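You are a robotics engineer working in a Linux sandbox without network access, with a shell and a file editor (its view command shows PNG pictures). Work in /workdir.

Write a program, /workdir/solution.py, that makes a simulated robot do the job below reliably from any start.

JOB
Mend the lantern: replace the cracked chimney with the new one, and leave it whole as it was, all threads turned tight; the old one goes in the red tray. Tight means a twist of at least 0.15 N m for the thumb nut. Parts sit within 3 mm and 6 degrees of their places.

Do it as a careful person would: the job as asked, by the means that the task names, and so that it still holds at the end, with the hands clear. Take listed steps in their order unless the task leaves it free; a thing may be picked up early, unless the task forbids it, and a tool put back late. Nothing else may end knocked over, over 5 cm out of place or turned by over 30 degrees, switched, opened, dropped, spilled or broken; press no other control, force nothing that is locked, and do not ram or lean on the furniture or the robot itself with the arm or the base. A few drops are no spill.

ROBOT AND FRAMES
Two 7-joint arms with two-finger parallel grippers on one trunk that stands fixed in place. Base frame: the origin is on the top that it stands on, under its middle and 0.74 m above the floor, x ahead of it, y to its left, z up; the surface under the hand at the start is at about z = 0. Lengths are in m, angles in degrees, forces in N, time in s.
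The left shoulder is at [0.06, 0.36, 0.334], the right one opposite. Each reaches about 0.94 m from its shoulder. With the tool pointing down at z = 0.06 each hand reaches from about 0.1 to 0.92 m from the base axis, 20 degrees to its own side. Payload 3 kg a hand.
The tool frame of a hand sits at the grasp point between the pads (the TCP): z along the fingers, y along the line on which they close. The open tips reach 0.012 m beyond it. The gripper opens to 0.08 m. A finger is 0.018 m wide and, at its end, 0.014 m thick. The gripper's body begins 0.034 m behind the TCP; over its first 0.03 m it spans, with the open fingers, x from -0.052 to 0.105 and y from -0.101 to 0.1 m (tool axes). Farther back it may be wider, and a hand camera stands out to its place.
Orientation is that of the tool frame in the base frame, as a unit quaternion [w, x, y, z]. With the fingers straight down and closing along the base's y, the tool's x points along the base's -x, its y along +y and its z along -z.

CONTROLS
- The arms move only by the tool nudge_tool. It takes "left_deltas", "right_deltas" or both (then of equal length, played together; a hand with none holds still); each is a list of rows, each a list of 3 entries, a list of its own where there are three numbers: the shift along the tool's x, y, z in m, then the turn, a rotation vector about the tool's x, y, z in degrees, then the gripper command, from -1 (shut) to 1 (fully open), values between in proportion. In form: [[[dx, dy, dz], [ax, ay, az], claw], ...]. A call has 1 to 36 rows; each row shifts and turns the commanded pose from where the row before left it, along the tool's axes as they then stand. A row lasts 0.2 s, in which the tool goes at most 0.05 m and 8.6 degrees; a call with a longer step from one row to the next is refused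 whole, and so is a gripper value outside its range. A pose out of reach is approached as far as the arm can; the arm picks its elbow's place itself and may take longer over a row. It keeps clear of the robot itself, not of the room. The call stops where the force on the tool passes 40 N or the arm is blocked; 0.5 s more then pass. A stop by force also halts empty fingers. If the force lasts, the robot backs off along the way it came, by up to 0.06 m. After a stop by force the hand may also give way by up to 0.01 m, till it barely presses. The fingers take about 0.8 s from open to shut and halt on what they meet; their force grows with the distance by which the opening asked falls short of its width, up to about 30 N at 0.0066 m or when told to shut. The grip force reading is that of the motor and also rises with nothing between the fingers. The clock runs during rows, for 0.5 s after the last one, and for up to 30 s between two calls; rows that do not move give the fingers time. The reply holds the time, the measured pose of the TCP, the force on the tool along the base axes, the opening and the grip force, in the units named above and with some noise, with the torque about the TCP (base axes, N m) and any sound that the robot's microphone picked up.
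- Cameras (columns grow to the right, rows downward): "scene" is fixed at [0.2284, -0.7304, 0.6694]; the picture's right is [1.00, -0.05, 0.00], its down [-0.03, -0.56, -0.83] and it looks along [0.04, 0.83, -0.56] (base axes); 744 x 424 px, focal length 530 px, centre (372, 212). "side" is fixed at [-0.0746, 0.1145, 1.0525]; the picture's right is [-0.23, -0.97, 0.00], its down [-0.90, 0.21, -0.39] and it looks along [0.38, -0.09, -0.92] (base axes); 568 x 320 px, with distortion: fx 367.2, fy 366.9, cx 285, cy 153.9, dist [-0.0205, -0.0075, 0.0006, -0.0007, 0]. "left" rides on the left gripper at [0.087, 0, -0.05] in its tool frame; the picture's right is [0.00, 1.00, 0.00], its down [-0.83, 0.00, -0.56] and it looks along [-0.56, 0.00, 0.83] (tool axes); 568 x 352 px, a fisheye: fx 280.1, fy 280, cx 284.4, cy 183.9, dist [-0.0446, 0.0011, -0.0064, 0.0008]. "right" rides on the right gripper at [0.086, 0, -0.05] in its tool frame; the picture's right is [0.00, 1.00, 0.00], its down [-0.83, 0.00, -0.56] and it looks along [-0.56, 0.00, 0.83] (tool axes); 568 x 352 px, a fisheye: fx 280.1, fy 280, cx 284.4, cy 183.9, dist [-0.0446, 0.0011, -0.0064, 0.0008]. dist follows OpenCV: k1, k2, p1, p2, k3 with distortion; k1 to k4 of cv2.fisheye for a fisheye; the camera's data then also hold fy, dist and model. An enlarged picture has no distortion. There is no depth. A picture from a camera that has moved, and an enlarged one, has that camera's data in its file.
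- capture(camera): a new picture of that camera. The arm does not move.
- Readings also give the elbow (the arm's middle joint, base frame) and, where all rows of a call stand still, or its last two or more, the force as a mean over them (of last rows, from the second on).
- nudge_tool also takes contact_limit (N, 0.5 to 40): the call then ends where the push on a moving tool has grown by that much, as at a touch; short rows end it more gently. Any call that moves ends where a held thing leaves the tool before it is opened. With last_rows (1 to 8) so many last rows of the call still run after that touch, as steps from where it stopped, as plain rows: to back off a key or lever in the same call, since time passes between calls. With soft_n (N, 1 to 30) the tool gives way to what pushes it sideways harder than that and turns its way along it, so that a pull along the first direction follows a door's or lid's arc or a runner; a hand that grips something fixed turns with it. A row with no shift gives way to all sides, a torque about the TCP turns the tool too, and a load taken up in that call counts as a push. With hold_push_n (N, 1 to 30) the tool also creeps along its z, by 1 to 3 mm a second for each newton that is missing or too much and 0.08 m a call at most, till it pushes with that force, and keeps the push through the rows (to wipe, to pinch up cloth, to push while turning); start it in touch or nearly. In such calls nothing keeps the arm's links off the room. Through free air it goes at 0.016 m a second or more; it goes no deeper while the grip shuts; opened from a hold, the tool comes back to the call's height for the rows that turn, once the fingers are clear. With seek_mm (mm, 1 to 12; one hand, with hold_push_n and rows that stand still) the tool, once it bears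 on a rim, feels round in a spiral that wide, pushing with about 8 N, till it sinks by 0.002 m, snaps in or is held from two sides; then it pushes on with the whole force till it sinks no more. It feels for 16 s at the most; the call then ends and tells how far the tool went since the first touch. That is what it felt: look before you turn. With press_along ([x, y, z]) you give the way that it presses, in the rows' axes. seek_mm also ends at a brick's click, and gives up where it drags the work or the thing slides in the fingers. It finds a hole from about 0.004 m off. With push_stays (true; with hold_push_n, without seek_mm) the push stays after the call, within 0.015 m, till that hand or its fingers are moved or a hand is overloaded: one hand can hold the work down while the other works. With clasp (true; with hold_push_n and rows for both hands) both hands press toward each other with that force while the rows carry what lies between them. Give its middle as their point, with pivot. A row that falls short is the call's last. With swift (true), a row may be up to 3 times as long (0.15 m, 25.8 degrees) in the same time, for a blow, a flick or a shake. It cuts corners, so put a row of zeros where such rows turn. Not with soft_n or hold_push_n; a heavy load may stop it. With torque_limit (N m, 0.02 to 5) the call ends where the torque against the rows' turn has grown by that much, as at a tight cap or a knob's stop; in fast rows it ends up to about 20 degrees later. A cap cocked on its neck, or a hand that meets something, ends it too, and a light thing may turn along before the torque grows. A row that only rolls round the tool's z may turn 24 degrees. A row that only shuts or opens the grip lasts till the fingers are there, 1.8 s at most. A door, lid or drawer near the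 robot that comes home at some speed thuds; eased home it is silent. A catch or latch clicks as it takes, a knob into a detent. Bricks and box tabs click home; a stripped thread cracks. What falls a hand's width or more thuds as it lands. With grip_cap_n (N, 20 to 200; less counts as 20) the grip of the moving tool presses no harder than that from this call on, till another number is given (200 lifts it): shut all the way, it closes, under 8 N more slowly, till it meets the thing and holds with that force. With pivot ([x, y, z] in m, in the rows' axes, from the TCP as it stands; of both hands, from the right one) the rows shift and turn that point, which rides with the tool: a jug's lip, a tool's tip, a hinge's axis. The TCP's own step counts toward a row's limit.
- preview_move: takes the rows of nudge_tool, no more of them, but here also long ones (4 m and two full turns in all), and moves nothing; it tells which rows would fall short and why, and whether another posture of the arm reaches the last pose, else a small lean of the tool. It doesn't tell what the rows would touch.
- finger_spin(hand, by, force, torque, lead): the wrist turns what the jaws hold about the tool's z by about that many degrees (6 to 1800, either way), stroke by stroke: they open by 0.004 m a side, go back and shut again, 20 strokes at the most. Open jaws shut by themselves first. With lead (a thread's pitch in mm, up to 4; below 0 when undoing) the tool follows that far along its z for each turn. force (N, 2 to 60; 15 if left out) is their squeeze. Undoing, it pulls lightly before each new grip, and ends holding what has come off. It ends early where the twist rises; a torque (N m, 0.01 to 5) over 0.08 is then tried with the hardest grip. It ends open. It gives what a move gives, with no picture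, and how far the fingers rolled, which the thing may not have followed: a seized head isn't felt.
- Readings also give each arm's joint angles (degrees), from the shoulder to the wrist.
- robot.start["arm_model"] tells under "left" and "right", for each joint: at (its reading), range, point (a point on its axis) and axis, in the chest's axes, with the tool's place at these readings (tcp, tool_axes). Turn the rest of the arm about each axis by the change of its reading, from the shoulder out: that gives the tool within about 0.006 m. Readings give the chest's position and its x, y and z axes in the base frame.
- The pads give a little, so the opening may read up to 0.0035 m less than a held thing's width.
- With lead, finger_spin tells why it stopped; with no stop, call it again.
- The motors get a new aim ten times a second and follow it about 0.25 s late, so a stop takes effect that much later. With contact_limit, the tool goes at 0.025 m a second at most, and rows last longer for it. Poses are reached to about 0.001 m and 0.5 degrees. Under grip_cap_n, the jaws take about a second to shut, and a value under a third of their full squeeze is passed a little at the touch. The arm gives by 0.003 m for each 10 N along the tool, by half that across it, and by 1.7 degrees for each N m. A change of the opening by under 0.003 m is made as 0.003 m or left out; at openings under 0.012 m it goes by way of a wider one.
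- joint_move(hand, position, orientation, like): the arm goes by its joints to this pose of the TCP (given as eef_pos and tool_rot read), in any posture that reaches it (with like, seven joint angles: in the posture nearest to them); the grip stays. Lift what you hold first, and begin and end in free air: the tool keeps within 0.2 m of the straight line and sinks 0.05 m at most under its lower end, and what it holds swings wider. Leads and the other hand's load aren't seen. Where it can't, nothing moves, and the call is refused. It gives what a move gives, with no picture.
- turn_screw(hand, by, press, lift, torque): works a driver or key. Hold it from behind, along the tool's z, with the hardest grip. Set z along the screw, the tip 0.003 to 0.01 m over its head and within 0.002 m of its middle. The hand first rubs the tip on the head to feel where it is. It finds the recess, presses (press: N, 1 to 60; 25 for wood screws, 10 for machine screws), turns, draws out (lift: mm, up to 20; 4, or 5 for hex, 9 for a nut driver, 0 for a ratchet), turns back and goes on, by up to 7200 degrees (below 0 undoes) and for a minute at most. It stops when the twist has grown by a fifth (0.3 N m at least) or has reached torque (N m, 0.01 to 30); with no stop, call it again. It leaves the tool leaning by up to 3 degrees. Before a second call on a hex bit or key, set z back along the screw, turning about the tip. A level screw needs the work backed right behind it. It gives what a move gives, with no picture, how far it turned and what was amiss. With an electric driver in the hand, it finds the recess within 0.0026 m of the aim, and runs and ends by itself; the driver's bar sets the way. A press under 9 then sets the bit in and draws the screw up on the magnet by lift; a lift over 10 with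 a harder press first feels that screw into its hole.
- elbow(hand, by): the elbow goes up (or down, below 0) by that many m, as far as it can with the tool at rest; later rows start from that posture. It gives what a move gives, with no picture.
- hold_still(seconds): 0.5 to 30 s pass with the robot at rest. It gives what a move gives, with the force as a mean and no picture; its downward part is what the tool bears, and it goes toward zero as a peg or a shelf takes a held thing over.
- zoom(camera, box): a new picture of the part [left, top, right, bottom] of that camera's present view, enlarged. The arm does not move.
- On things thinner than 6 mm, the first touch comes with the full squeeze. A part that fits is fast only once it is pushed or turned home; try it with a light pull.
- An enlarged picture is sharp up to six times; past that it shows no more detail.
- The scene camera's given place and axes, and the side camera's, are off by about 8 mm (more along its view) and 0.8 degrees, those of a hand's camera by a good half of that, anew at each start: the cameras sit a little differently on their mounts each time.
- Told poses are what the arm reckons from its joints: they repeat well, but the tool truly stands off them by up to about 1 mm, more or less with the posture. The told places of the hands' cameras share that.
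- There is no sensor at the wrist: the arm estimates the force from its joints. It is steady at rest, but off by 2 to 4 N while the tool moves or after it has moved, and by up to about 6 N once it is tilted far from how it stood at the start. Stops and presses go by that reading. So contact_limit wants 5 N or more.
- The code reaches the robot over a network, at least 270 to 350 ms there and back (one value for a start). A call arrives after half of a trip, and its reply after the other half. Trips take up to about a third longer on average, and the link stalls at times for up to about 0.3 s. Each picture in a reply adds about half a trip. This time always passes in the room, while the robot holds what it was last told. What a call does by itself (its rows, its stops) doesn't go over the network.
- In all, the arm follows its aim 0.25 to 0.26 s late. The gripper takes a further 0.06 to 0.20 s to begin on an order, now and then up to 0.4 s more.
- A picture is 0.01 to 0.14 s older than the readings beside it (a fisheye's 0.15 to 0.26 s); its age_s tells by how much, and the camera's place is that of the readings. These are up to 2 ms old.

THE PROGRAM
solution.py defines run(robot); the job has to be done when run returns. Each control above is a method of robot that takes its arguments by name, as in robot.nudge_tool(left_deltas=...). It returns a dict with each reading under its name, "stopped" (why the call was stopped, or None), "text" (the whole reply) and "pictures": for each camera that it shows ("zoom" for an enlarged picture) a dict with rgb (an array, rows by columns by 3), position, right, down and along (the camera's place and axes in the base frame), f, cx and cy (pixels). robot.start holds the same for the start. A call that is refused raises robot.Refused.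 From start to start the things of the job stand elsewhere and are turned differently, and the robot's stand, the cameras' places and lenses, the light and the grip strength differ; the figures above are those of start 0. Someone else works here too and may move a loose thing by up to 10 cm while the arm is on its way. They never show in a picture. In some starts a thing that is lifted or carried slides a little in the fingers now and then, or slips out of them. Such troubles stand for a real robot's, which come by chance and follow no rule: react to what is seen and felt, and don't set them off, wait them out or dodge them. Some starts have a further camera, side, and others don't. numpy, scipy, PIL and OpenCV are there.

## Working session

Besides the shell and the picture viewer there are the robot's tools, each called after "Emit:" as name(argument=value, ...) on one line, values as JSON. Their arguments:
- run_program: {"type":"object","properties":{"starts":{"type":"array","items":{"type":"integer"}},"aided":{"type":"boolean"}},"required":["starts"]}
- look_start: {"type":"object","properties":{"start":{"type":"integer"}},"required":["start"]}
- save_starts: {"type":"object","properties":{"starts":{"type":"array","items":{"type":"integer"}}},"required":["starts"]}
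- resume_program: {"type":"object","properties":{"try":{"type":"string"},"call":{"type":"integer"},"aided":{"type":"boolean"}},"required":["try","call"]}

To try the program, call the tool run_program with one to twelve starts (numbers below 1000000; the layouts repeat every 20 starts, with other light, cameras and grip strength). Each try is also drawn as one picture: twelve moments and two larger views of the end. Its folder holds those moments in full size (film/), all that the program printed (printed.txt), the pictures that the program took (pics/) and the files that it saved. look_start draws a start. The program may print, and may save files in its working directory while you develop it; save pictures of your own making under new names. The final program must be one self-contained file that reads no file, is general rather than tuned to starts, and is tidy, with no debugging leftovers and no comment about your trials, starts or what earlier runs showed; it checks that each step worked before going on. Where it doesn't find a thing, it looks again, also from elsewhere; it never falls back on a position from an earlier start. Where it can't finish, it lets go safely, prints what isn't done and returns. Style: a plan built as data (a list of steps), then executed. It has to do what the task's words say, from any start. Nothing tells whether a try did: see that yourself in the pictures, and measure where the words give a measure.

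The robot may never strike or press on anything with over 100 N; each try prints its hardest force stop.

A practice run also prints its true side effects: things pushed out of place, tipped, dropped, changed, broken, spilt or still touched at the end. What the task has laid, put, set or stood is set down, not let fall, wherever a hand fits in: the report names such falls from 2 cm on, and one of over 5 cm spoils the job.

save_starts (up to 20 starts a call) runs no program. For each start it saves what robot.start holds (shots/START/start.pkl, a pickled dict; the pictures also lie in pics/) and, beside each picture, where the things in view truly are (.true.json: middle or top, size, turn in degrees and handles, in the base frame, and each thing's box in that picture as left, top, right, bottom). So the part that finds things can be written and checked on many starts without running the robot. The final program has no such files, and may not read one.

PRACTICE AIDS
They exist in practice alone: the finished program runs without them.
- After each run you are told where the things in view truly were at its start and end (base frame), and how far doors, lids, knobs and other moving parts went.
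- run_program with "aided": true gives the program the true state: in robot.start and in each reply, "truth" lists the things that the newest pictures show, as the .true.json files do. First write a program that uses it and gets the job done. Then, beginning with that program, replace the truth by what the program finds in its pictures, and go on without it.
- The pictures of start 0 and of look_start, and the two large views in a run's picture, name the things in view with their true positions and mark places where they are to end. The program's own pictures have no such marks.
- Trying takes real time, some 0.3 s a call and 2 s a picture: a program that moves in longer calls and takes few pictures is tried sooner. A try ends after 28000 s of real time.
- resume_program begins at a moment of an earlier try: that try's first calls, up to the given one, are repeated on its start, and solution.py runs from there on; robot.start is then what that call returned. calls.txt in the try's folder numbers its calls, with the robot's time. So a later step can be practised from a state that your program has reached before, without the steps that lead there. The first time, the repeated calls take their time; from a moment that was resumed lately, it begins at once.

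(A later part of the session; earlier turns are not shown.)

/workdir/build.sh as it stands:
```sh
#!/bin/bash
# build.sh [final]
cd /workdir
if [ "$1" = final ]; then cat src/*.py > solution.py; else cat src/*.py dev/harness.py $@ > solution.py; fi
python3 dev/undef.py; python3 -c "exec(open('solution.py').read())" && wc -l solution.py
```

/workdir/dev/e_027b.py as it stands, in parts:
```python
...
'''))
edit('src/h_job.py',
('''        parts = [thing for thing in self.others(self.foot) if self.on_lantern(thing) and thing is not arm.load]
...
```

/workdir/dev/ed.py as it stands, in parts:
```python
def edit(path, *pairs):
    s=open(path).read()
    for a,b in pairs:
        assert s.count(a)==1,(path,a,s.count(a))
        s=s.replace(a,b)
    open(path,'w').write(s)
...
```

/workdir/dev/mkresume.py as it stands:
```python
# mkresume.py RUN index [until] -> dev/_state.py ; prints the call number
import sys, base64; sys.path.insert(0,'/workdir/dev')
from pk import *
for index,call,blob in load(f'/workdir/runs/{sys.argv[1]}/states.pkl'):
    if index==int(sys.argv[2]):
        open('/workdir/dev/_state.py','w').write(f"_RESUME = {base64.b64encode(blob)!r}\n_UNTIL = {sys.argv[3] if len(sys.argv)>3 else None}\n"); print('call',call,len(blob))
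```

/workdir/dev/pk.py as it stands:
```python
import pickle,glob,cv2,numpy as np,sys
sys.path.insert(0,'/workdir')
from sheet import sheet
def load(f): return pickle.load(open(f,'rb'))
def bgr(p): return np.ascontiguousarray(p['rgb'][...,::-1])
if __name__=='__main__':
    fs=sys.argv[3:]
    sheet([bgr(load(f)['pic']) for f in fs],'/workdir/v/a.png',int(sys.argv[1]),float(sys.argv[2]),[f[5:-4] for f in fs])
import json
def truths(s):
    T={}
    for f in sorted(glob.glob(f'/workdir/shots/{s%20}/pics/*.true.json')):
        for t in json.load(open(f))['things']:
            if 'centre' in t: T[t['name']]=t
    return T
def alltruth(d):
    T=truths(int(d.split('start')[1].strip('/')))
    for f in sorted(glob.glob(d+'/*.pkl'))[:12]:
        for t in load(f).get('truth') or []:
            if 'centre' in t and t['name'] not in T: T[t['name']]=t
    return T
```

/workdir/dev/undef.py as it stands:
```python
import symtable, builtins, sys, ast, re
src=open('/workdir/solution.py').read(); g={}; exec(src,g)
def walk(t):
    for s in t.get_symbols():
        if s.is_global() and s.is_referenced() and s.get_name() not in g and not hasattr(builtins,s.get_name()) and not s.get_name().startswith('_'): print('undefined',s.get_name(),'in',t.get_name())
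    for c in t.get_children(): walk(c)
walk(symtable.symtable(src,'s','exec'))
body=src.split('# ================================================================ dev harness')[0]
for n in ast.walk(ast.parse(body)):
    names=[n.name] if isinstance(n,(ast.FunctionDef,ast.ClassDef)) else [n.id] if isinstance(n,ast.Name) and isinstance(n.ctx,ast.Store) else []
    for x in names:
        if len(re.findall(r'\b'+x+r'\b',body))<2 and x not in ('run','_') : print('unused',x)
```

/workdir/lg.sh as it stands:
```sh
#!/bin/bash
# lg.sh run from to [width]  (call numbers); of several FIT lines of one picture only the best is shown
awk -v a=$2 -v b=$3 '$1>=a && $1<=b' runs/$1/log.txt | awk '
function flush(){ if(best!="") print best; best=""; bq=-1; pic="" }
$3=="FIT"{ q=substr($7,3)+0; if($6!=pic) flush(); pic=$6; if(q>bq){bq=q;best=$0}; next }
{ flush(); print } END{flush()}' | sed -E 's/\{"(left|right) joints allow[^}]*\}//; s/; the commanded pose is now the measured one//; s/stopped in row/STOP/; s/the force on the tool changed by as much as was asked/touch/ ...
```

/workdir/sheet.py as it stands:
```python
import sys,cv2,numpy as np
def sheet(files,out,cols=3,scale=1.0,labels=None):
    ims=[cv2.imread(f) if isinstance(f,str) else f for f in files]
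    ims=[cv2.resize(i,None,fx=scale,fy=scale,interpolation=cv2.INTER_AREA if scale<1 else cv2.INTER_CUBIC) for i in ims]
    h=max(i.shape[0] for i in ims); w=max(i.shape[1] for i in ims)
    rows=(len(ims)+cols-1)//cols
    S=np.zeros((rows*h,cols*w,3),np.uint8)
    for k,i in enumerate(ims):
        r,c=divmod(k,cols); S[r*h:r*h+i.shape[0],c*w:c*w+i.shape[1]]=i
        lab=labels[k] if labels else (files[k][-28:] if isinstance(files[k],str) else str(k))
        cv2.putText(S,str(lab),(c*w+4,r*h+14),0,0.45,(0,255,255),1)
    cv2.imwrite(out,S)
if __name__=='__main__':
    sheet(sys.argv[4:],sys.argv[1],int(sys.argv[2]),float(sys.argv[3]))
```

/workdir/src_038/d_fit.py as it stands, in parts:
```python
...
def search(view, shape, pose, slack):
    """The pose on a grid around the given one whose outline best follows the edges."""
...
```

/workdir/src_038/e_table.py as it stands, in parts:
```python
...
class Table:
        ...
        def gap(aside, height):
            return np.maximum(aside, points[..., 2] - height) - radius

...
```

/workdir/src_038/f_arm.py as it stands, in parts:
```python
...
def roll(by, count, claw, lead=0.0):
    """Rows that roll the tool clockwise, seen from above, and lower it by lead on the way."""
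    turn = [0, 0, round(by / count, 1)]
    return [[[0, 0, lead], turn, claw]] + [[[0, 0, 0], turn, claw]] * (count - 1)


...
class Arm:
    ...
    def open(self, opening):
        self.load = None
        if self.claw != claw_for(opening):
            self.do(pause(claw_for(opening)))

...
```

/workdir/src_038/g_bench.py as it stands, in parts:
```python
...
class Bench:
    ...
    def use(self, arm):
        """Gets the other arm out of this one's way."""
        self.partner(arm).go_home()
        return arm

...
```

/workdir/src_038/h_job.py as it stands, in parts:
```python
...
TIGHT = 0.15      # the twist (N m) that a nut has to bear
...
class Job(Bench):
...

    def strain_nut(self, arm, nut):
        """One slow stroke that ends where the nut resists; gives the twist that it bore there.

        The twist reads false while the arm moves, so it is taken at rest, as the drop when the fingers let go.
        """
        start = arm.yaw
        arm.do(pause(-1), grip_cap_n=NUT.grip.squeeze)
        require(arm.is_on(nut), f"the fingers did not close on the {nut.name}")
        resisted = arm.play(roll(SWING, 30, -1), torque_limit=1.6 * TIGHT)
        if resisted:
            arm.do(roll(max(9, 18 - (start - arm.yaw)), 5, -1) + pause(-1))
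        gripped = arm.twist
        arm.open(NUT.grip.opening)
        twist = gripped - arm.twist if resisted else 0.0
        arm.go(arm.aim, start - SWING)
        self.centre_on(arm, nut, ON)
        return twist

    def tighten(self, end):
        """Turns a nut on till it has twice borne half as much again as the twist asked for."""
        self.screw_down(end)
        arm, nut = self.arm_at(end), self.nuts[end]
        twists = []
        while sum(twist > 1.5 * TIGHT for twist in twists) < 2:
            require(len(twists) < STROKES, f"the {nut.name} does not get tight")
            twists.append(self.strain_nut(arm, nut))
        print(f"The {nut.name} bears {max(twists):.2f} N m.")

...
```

```bash
cd /workdir && cat > dev/phase.py <<'E'
import re,sys,glob; sys.path.insert(0,'/workdir/dev')
from pk import *
import numpy as np
w=lambda a:(a+180)%360-180
rows=[]
for d in sorted(glob.glob('/workdir/runs/035*')+glob.glob('/workdir/runs/038*')):
    byc={f['calls'][0]:f for f in load(d+'/fits.pkl') if f.get('agreed') and f['shape']=='nut'}
    L=[l for l in open(d+'/log.txt') if 'FIT' not in l]
    lasty=None
    tz=lambda l: float(re.search(r'Tz (\S+)',l)[1]); yaw=lambda l: float(re.search(r' y([-\d.]+) ',l)[1]); gap=lambda l: float(re.search(r'gap (\S+)',l)[1])
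    for i,l in enumerate(L):
        if 'AGREED' in l and int(l.split()[0]) in byc and byc[int(l.split()[0])]['truth'] is not None: lasty=byc[int(l.split()[0])]['truth'][3]
        if 'torque_limit' in l:
            k=2 if 'stopped' in l else 1
            nxt=next(x for x in L[i:] if 'AGREED' in x); f=byc.get(int(nxt.split()[0]))
            if f is None or f['truth'] is None: continue
            tr=-w(f['truth'][3]-lasty)
            tot=w(yaw(L[i-1])-yaw(L[i+k-1]))
            if tot-tr>3: rows.append((int(d[-2:]),tot,tr,w(yaw(L[i-1])-yaw(L[i])),yaw(L[i+k-1])-f['truth'][3],tz(L[i+k-1])-tz(L[i+k]),gap(L[i+k-1]),tz(L[i+k-1]),tz(L[i+k])))
R=np.array(rows); np.save('/workdir/v/phase.npy',R)
m=~np.isin(R[:,0],(80,))|(np.arange(len(R))%12==0)
R2=R[m]
print(len(R),len(R2))
for N in (6,8,10,12,14,16,18,20,24,28,30,32,36):
    a=np.radians(R2[:,4]*N); A=np.c_[np.cos(a),np.sin(a),np.ones(len(a))]
    c,*_=np.linalg.lstsq(A,R2[:,5],rcond=None); print(N,c.round(3),(R2[:,5]-A@c).std().round(3),R2[:,5].std().round(3))
import matplotlib; matplotlib.use('Agg')
E
python3 dev/phase.py 2>&1 | head -20
```

```text
315 166
6 [ 0.068 -0.027  0.233] 0.097 0.107
8 [ 0.083 -0.011  0.21 ] 0.093 0.107
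10 [-0.038  0.004  0.213] 0.104 0.107
12 [-0.081  0.083  0.2  ] 0.07 0.107
14 [0.007 0.008 0.225] 0.107 0.107
16 [ 0.028 -0.066  0.22 ] 0.096 0.107
18 [-0.006 -0.041  0.238] 0.103 0.107
20 [0.015 0.039 0.219] 0.104 0.107
24 [-0.016 -0.011  0.224] 0.107 0.107
28 [-0.009  0.007  0.229] 0.107 0.107
30 [ 0.018 -0.052  0.229] 0.101 0.107
32 [-0.006 -0.035  0.233] 0.104 0.107
36 [0.031 0.041 0.236] 0.1 0.107
Traceback (most recent call last):
  File "/workdir/dev/phase.py", line 27, in <module>
    import matplotlib; matplotlib.use('Agg')
    ^^^^^^^^^^^^^^^^^
ModuleNotFoundError: No module named 'matplotlib'
```

```bash
cd /workdir && python3 - <<'E'
import numpy as np
R=np.load('v/phase.npy')
m=~np.isin(R[:,0],(80,))|(np.arange(len(R))%8==0)
R=R[m]
ph=R[:,4]%30
for lo in range(0,30,3):
    s=(ph>=lo)&(ph<lo+3)
    if s.any(): print(lo,s.sum(),'twist',R[s,5].mean().round(2),R[s,5].std().round(2),'min',R[s,5].min().round(2),'gap',(R[s,6].mean()*1000).round(2), 'frac>.225',(R[s,5]>.225).mean().round(2))
E
```

```text
0 19 twist 0.16 0.05 min 0.01 gap 23.19 frac>.225 0.05
3 37 twist 0.23 0.04 min 0.14 gap 23.05 frac>.225 0.59
6 42 twist 0.25 0.08 min -0.03 gap 23.0 frac>.225 0.55
9 24 twist 0.36 0.07 min 0.23 gap 22.72 frac>.225 1.0
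12 17 twist 0.28 0.07 min 0.12 gap 22.68 frac>.225 0.76
15 1 twist 0.39 0.0 min 0.39 gap 22.8 frac>.225 1.0
21 2 twist 0.05 0.03 min 0.01 gap 22.95 frac>.225 0.0
24 25 twist 0.07 0.05 min -0.04 gap 23.12 frac>.225 0.0
27 5 twist 0.11 0.01 min 0.09 gap 23.2 frac>.225 0.0
```

```bash
cd /workdir && python3 - <<'E'
import sys; sys.path.insert(0,'dev')
from ed import edit
edit('src/h_job.py',
 ('''    def strain_nut(self, arm, nut):
        """One slow stroke that ends where the nut resists; gives the twist that it bore there.
''','''    def strain_nut(self, arm, nut, least):
        """One slow stroke, of at least the given angle, that ends where the nut resists; gives the twist that it bore.
'''),
 ('''roll(max(9, 18 - (start - arm.yaw)), 5, -1)''','''roll(max(9, least - (start - arm.yaw)), 5, -1)'''),
 ('''        """Turns a nut on till it has twice borne half as much again as the twist asked for."""
''','''        """Turns a nut on till it has twice borne half as much again as the twist asked for.

        The fingers slip over a tight nut's corners, so the strokes differ in length to end at different points of it.
        """
'''),
 ('''twists.append(self.strain_nut(arm, nut))''','''twists.append(self.strain_nut(arm, nut, 18 + 7.5 * (len(twists) % 4)))'''))
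E
grep -n "TROUBLE\|force passed\|over 40\|passes" runs/038_start83/log.txt | cut -c1-200; grep "stopped" runs/038_start83/log.txt | grep -v "torque grew\|as much as was asked" | cut -c1-260
```

```text
523: 424  930.6 TROUBLE the second thumb nut is not seen where it should be
525: 425  932.8 TROUBLE the fingers did not close on the second thumb nut
532: 428  936.7 TROUBLE the second thumb nut is not seen there
 131  271.5 nudge r 31  {'contact_limit': 5} [579.0, -320.0, 17.7] y49.5 j7=-46.0 F [-1.4, 0.0, 1.8] Tz 0.09 gap 0.0224 44.2 stopped in row 8 (right hand): the force on the tool passed its limit at 40 N (the readings are from after the stop); the commanded pos
 359  780.4 nudge r 2  {'hold_push_n': 5, 'seek_mm': 3} [328.9, 84.8, 167.4] y135.8 j7=-69.4 F [-2.3, -0.3, 2.6] Tz 0.2 gap 0.0226 44.1 stopped in row 2 (right hand): it sank and bears again, or is held from two sides; the commanded pose is now the measured on
 458 1003.6 nudge l 2  {'hold_push_n': 5, 'seek_mm': 3} [327.2, -26.0, 169.1] y-45.3 j7=17.8 F [-1.9, 0.0, 0.1] Tz -0.06 gap 0.0226 44.3 stopped in row 2 (left hand): it sank and bears again, or is held from two sides; the commanded pose is now the measured on
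```

```bash
cd /workdir && ./lg.sh 038_start83 122 136 175; echo; ./lg.sh 038_start80 246 262 175
```

```text
 122 243.8 r 1 d[0.0] cap200 [331.8,84.6,167.2] y47.2 j7=17.1 F [-1.3,1.7,-0.2] gap 0.0226 44.3 
 123 246.5 r 9 [332.3,84.4,192.4] y47.2 j7=15.2 F [-0.3,0.9,0.3] gap 0.0226 43.7 
 124 246.5 FIT stud pic 50 q=0.85 [333.3,85.8,144.8,0.0] err [1.3,0.8,-1.2] -90 tilt 0.0
 124 246.5 ===== lay the first thumb nut aside
 124 246.5 SPOT left 50 [490.0,310.0] -52; 52 [570.0,330.0] -48;
 124 246.5 SPOT right 53 [580.0,-320.0] 49; 53 [480.0,-410.0] 38;
 124 246.5 SPOT right 53 [580.0,-320.0] 49; 53 [480.0,-410.0] 38;
 126 250.0 r 6 [332.0,84.3,302.7] y47.3 j7=9.8 F [-0.9,-0.8,-0.3] gap 0.0226 43.9 
 127 255.7 r 24 [579.9,-320.3,301.6] y49.0 j7=-44.5 F [-0.3,-0.2,1.1] gap 0.0224 44.4 
 128 255.7 FIT nut pic 51 q=0.90 [580.7,-320.2,284.2,1.9,-0.0,-0.1] err [0.7,-0.2,0.2] 88 tilt 0.0
 129 257.4 r 1 d[-0.8,-0.2,-0.0] [579.7,-319.8,301.5] y49.1 j7=-44.5 F [-0.1,-0.1,1.1] gap 0.0224 43.8 
 130 269.2 r 28 cl9 [578.5,-319.6,28.5] y49.5 j7=-46.0 F [-0.1,0.7,1.2] gap 0.0224 44.5 
 131 271.5 r 31 cl5 [579.0,-320.0,17.7] y49.5 j7=-46.0 F [-1.4,0.0,1.8] gap 0.0224 44.2 STOP 8 (right hand): the force on the tool passed its limit at 40 N (the readings are f
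 132 272.8 r 1 d[0.0] [578.9,-320.0,17.6] y49.5 j7=-46.0 F [-1.5,0.2,1.9] gap 0.0324 0.1 
 133 274.4 r 4 [578.3,-319.8,57.4] y49.5 j7=-45.7 F [-0.7,-1.4,0.3] gap 0.0324 0.0 
 134 276.7 r 7 [578.0,-320.2,302.2] y49.5 j7=-45.1 F [-0.9,0.1,-0.2] gap 0.0324 0.2 
 135 276.7 FIT nut pic 52 q=0.98 [579.8,-319.4,-0.0,2.4,0.5,-0.4] err [0.8,0.6,-0.0] 87 tilt 0.0
 135 276.7 ===== unscrew the second thumb nut
 136 281.6 r 8 [358.6,-499.8,450.0] y69.9 j7=-83.3 F [-0.6,0.9,0.3] gap 0.0324 0.0 

 246 524.6 l 1 d[-0.3,-0.7,-0.4] [207.7,37.7,127.7] y-132.2 j7=-78.7 F [-1.8,0.8,-1.4] gap 0.0801 0.1 
 247 526.4 l 1 d[0.0] cap23 [207.0,37.8,127.6] y-132.2 j7=-78.7 F [-1.7,0.5,-1.4] gap 0.0578 22.1 
 248 528.3 l 5 [207.0,37.7,152.4] y-132.2 j7=-82.7 F [-1.8,1.1,-3.7] gap 0.0576 21.6 
 249 530.8 l 8 [206.9,38.6,302.8] y-132.2 j7=-85.2 F [-1.8,-0.3,-4.1] gap 0.0576 21.4 
 250 534.7 l 15 [362.6,281.5,302.5] y-59.7 j7=-57.0 F [-2.7,-2.5,-3.5] gap 0.0575 20.2 
 251 534.7 FIT bottom_rim pic 94 q=0.30 [360.1,285.4,186.6,162.5,-0.0,-0.1] err [-2.9,4.4,12.6] 9 tilt 0.0
 252 541.1 l 13 cl9 [362.2,280.6,175.9] y-59.8 j7=-57.5 F [-2.0,-0.4,-2.7] gap 0.0575 21.3 
 253 541.1 SCAN TRAY [95] [362.5,280.0,0.0,70.0]:0.66 [232.5,150.0]:0.00 [232.5,150.0]:0.00
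 254 542.8 l 1 d[3.1,-4.0,-0.0] [365.5,276.5,175.6] y-59.8 j7=-56.9 F [-2.0,-1.1,-4.1] gap 0.0575 21.0 
 255 545.2 l 4 cl9 [365.5,276.4,136.9] y-59.8 j7=-56.1 F [-2.0,1.1,-3.6] gap 0.0575 21.5 
 256 546.9 l 34 cl5 [365.7,276.3,133.4] y-59.8 j7=-56.0 F [-3.3,0.6,-2.5] gap 0.0575 21.2 STOP 5 (left hand): touch; the commanded pose now lies on the row's line,as far along
 256 546.9 TROUBLE the cracked chimney rests 13 mm off its height
 257 549.6 l 9 [365.8,276.4,302.1] y-59.9 j7=-56.2 F [-3.0,-0.2,-4.2] gap 0.0575 20.6 
 257 549.6 SPOT left 40 [410.0,90.0] -53; 40 [410.0,90.0] -8;
 259 553.0 l 10 [409.7,90.0,301.8] y-52.7 j7=-27.2 F [-2.6,0.1,-2.8] gap 0.0575 21.3 
 260 553.0 FIT bottom_rim pic 96 q=0.37 [408.9,91.3,174.2,169.5,-0.3,0.1] err [-1.1,1.3,1.2] 9 tilt 0.0
 261 554.6 l 1 d[0.8,-1.5,0.0] [410.7,88.6,301.5] y-52.7 j7=-27.0 F [-2.9,0.4,-2.6] gap 0.0575 21.1 
 262 562.0 l 17 cl9 [410.4,89.0,138.0] y-52.8 j7=-10.3 F [-3.1,1.7,-2.1] gap 0.0571 20.5 
```

```bash
cd /workdir && grep -n "TROUBLE\|SOUND" runs/038_start77/log.txt | cut -c1-140; a=$(grep "does not meet" runs/038_start77/log.txt | head -1 | awk '{print $1}'); ./lg.sh 038_start77 $((a-9)) $((a+22)) 165
```

```text
451: 368  766.5 TROUBLE the first thumb nut does not meet its stud
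459: 375  789.3 TROUBLE the spot is not bare
464: 379  796.1 TROUBLE the first thumb nut is not seen where it should be
485: 395  842.8 SOUND ['heard: thud']
487: 395  842.8 TROUBLE the right arm was stopped: stopped in row 8 (right hand): the held thing left the tool; the commanded pose is now th
488: 395  842.8 TROUBLE the first thumb nut has left the fingers
 359 753.4 r 1 d[-4.6,0.1,0.0] [562.5,65.9,186.3] y154.5 j7=-108.5 F [-0.7,-0.1,-0.2] gap 0.0226 37.8 
 360 755.0 r 2 cl9 [563.1,65.9,168.4] y154.5 j7=-108.2 F [0.1,1.5,-0.1] gap 0.0226 37.9 
 361 756.1 r 1 d[-2.4,1.3,1.5] [562.2,66.1,169.3] y154.3 j7=-107.9 F [4.1,-0.1,-0.5] gap 0.0226 37.6 
 362 757.1 r 1 d[-0.9,0.7,0.4] [558.3,68.3,170.0] y154.9 j7=-108.1 F [-1.1,0.5,-0.3] gap 0.0226 38.5 
 363 758.2 r 1 d[2.4,-1.0,-0.1] [562.2,66.7,170.1] y154.9 j7=-108.4 F [-0.8,1.0,-0.3] gap 0.0226 38.3 
 364 759.3 r 1 d[-0.9,0.3,-0.1] [561.3,67.6,170.0] y154.9 j7=-108.3 F [-0.3,1.3,-0.2] gap 0.0226 37.8 
 365 760.4 r 1 d[-0.3,-0.2,-0.1] [560.9,66.8,169.9] y154.9 j7=-108.3 F [0.3,1.3,-0.2] gap 0.0226 38.2 
 366 762.0 r 29 cl5 [560.8,66.9,168.0] y154.9 j7=-108.2 F [0.0,1.6,1.0] gap 0.0226 37.7 STOP 4 (right hand): touch; the commanded pose now lies on the row's line,as 
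 367 766.5 r 2 {'hold_push_n': 5,'seek_mm': 3} [561.9,68.5,167.4] y154.8 j7=-107.8 F [-3.2,-0.9,0.0] gap 0.0226 38.2 STOP 2 (right hand): it sank and bears again,or 
 368 766.5 FIT nut pic 122 q=0.61 [568.5,65.4,156.2,86.8,0.2,0.5] err [6.5,-2.6,5.2] 67 tilt 6.0
 368 766.5 TROUBLE the first thumb nut does not meet its stud
 369 769.4 r 7 [562.6,68.6,302.0] y154.8 j7=-109.9 F [-3.3,1.1,-1.2] gap 0.0226 38.1 
 369 769.4 SPOT right 52 [670.0,-180.0] 61; 51 [700.0,-140.0] 109;
 371 773.7 r 14 [671.5,-180.6,301.4] y61.4 j7=-45.0 F [0.1,0.1,-1.4] gap 0.0226 37.6 
 372 773.7 FIT nut pic 123 q=0.58 [668.7,-186.4,289.7,-6.5,-0.1,0.4] err [-2.3,-5.4,4.7] 66 tilt 6.0
 373 775.3 r 1 d[2.7,5.8,0.0] [673.6,-173.9,301.7] y61.6 j7=-44.6 F [-0.3,-0.9,-1.0] gap 0.0226 38.2 
 374 787.4 r 28 cl9 [673.6,-173.5,22.5] y61.5 j7=-44.8 F [-1.3,0.7,-0.8] gap 0.0226 38.0 
 375 789.3 r 31 cl5 [674.0,-173.4,15.9] y61.5 j7=-44.8 F [-1.3,0.4,0.6] gap 0.0226 38.1 STOP 5 (right hand): touch; the commanded pose now lies on the row's line,as 
 375 789.3 TROUBLE the spot is not bare
 376 793.2 r 15 [674.3,-174.1,301.4] y61.5 j7=-44.5 F [-1.6,0.2,-1.5] gap 0.0226 38.0 
 376 793.2 SPOT right 58 [650.0,-310.0] 50; 52 [580.0,-360.0] 45;
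 378 796.1 r 7 [649.7,-310.7,302.1] y49.5 j7=-45.5 F [-0.3,-0.2,-0.2] gap 0.0226 37.9 
 379 796.1 FIT nut pic 124 q=0.55 [646.7,-316.4,290.0,-18.4,0.0,0.4] err [-3.3,-5.4,4.0] 67 tilt 5.0
 379 796.1 TROUBLE the first thumb nut is not seen where it should be
 380 797.7 r 1 d[3.9,5.1,-0.0] [653.9,-305.6,302.2] y49.5 j7=-45.1 F [-0.9,-0.5,-0.1] gap 0.0226 38.1 
 381 809.4 r 27 cl9 [653.9,-305.3,34.7] y49.5 j7=-47.5 F [-2.2,1.7,0.0] gap 0.0226 38.1 
 382 812.7 r 36 cl5 [654.2,-305.4,15.8] y49.5 j7=-47.5 F [-1.8,0.5,0.6] gap 0.0226 38.0 STOP 12 (right hand): touch; the commanded pose now lies on the row's line,as
 383 814.0 r 1 d[0.0] [654.2,-305.4,15.7] y49.5 j7=-47.5 F [-1.7,0.6,0.3] gap 0.0328 0.0 
 384 815.9 r 5 [653.2,-305.0,55.9] y49.7 j7=-46.7 F [0.0,1.0,0.7] gap 0.0328 0.2 
 385 818.1 r 7 [652.5,-305.3,302.3] y49.7 j7=-44.8 F [-2.2,1.6,-0.8] gap 0.0328 0.0 
 386 819.2 r 1 d[-4.1,-5.0,0.0] [649.2,-310.3,301.9] y50.2 j7=-45.8 F [-2.0,1.9,-0.1] gap 0.0328 0.1 
 387 819.2 FIT nut pic 125 q=0.98 [655.0,-303.8,-0.9,-18.4] err [1.0,2.2,-0.9] 68 tilt 0.0
 388 819.2 WAY first thumb nut NUT right for right merit 40 yaw 50 tilt 0 [655.0,-303.8,15.0]
 389 823.0 r 1 d[4.8,6.7,-0.0] [654.1,-303.5,302.1] y50.7 j7=-45.6 F [-1.7,0.5,0.6] gap 0.0328 0.0 
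 390 835.5 r 29 cl9 [654.2,-303.6,15.1] y50.7 j7=-47.6 F [0.0,0.7,1.5] gap 0.0328 0.0 
```

```bash
cd /workdir && python3 dev/mkresume.py 038_start80 15 && ./build.sh dev/_state.py
```

```text
call 530 78642
undefined colour in top
undefined z in top
undefined n in top
undefined v in top
1753 solution.py
```

Emit:
resume_program(try="038_start80", call=530, aided=true)

```text
start 80: the program ran to its end; ended at 1461 s after 193 calls; force stops 0; side effects: none; picture: runs/039_start80/film.png
truly, at the start (base frame, m): lantern foot middle [0.21, 0.037, 0.077], turned -95.0 degrees; new chimney middle [0.341, -0.267, 0.067], turned -102.0 degrees; lantern hood middle [0.21, 0.037, 0.179], turned -95.0 degrees; thumb nut middle [0.214, 0.092, 0.153], turned -95.0 degrees; thumb nut middle [0.205, -0.019, 0.153], turned -95.0 degrees; cracked chimney middle [0.21, 0.037, 0.08], turned -95.0 degrees; red tray top [0.363, 0.279, 0.005], turned -105.0 degrees; lantern leaflet middle [0.595, -0.075, 0.133], turned -93.0 degrees; spares tray middle [0.318, -0.231, 0.006], turned -102.0 degrees
truly, at the end (base frame, m): lantern foot middle [0.205, 0.037, 0.077], turned -100.0 degrees; new chimney middle [0.206, 0.038, 0.08], turned -127.0 degrees; lantern hood middle [0.207, 0.037, 0.179], turned -100.0 degrees; thumb nut middle [0.215, 0.092, 0.153], turned 159.0 degrees; thumb nut middle [0.196, -0.018, 0.153], turned 145.0 degrees; cracked chimney middle [0.363, 0.28, 0.067], turned -39.0 degrees; red tray top [0.363, 0.279, 0.005], turned -105.0 degrees; blender speed dial middle [0.497, 0.8, 0.27], turned to 0.0 degrees (shut 0.0, open 120.0); breakfast plate middle [0.345, 0.78, 0.196], turned 0.0 degrees; blender middle [0.59,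 0.8, 0.26], turned -90.0 degrees
truly, parts that move: blender speed dial turns from 0 (shut) to 120 (open) degrees: 0 at the start, 0 to 0 on the way, 0 at the end
The second thumb nut bears 0.26 N m.
The first thumb nut bears 0.26 N m.
The lantern is mended.
```

```bash
cd /workdir && python3 - <<'E'
import re
L=[l for l in open('runs/039_start80/log.txt') if 'FIT' not in l]
w=lambda a:(a+180)%360-180
tz=lambda l: float(re.search(r'Tz (\S+)',l)[1]); yaw=lambda l: float(re.search(r' y([-\d.]+) ',l)[1])
out=''
for i,l in enumerate(L):
    if '=====' in l: out+='\n'
    if 'torque_limit' in l:
        k=2 if 'stopped' in l else 1
        out+=f" | {w(yaw(L[i-1])-yaw(L[i])):.0f}/{w(yaw(L[i-1])-yaw(L[i+k-1])):.0f}{'T' if k==2 else ''} {tz(L[i+k-1])-tz(L[i+k]):+.2f}"
print(out)
E
```

```text
 | 90/90 +0.02 | 24/33T +0.17 | 25/33T +0.22 | 2/41T +0.13 | 1/18T -0.01 | 1/25T +0.14 | 26/34T +0.26 | 0/41T +0.19 | 89/97T +0.19 | 0/25T +0.08 | 89/89 +0.34 | 0/40T +0.06 | 0/18T +0.09 | 1/25T +0.16 | 0/33T +0.24
 | 90/90 +0.00 | 26/35T -0.02 | 90/90 -0.09 | 62/70T +0.26 | 8/17T +0.26
```

```bash
cd /workdir && for d in runs/02[5-9]_* runs/035_* runs/038_*; do [ -f $d/log.txt ] && grep -m1 "torque_limit" $d/log.txt | sed -E 's/.*gap [0-9.]+ ([0-9.]+).*/\1/'; done | sort -n | tr '\n' ' '
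python3 - <<'E'
import sys; sys.path.insert(0,'dev')
from ed import edit
edit('src/h_job.py',
 ('''till it has twice borne half as much again as the twist asked for.''','''till it has three times borne a fifth more than the twist asked for.'''),
 ('''twist > 1.5 * TIGHT for twist in twists) < 2:''','''twist > 1.2 * TIGHT for twist in twists) < 3:'''))
E
sed -n '/def strain_nut/,/# The chimneys/p' src/h_job.py
```

```text
27.3 27.6 27.7 29.5 29.6 29.9 31.6 31.7 31.8 32.1 32.1 32.5 32.6 32.8 33.6 33.6 33.9 34.1 34.4 35.0 35.1 35.2 36.0 36.8 36.9 37.1 37.2 37.4 37.5 37.5 37.9 38.1 38.7 39.1 39.6 40.1 40.1 40.6 40.7 40.8 41.3 41.5 41.7 41.8 42.1 42.2 42.2 42.2 42.3 42.5 42.7 42.7 43.1 43.3 43.7 43.8 43.9     def strain_nut(self, arm, nut, least):
        """One slow stroke, of at least the given angle, that ends where the nut resists; gives the twist that it bore.

        The twist reads false while the arm moves, so it is taken at rest, as the drop when the fingers let go.
        """
        start = arm.yaw
        arm.do(pause(-1), grip_cap_n=NUT.grip.squeeze)
        require(arm.is_on(nut), f"the fingers did not close on the {nut.name}")
        resisted = arm.play(roll(SWING, 30, -1), torque_limit=1.6 * TIGHT)
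        if resisted:
            arm.do(roll(max(9, least - (start - arm.yaw)), 5, -1) + pause(-1))
        gripped = arm.twist
        arm.open(NUT.grip.opening)
        twist = gripped - arm.twist if resisted else 0.0
        arm.go(arm.aim, start - SWING)
        self.centre_on(arm, nut, ON)
        return twist

    def tighten(self, end):
        """Turns a nut on till it has three times borne a fifth more than the twist asked for.

        The fingers slip over a tight nut's corners, so the strokes differ in length to end at different points of it.
        """
        self.screw_down(end)
        arm, nut = self.arm_at(end), self.nuts[end]
        twists = []
        while sum(twist > 1.2 * TIGHT for twist in twists) < 3:
            require(len(twists) < STROKES, f"the {nut.name} does not get tight")
            twists.append(self.strain_nut(arm, nut, 18 + 7.5 * (len(twists) % 4)))
        print(f"The {nut.name} bears {max(twists):.2f} N m.")

    # The chimneys and the hood
```

```bash
cd /workdir && ./build.sh final && rm -rf src_040 && cp -r src src_040 && md5sum solution.py && tail -5 solution.py
```

```text
undefined colour in top
undefined z in top
1640 solution.py
4aa3b2ddcb50138466367559bbf98dc2  solution.py
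        if not attempt(job, step):
            job.let_go()
            print("Not done: " + "; ".join(rest.words for rest in PLAN[index:]) + ".")
            return
    print("The lantern is mended.")
```

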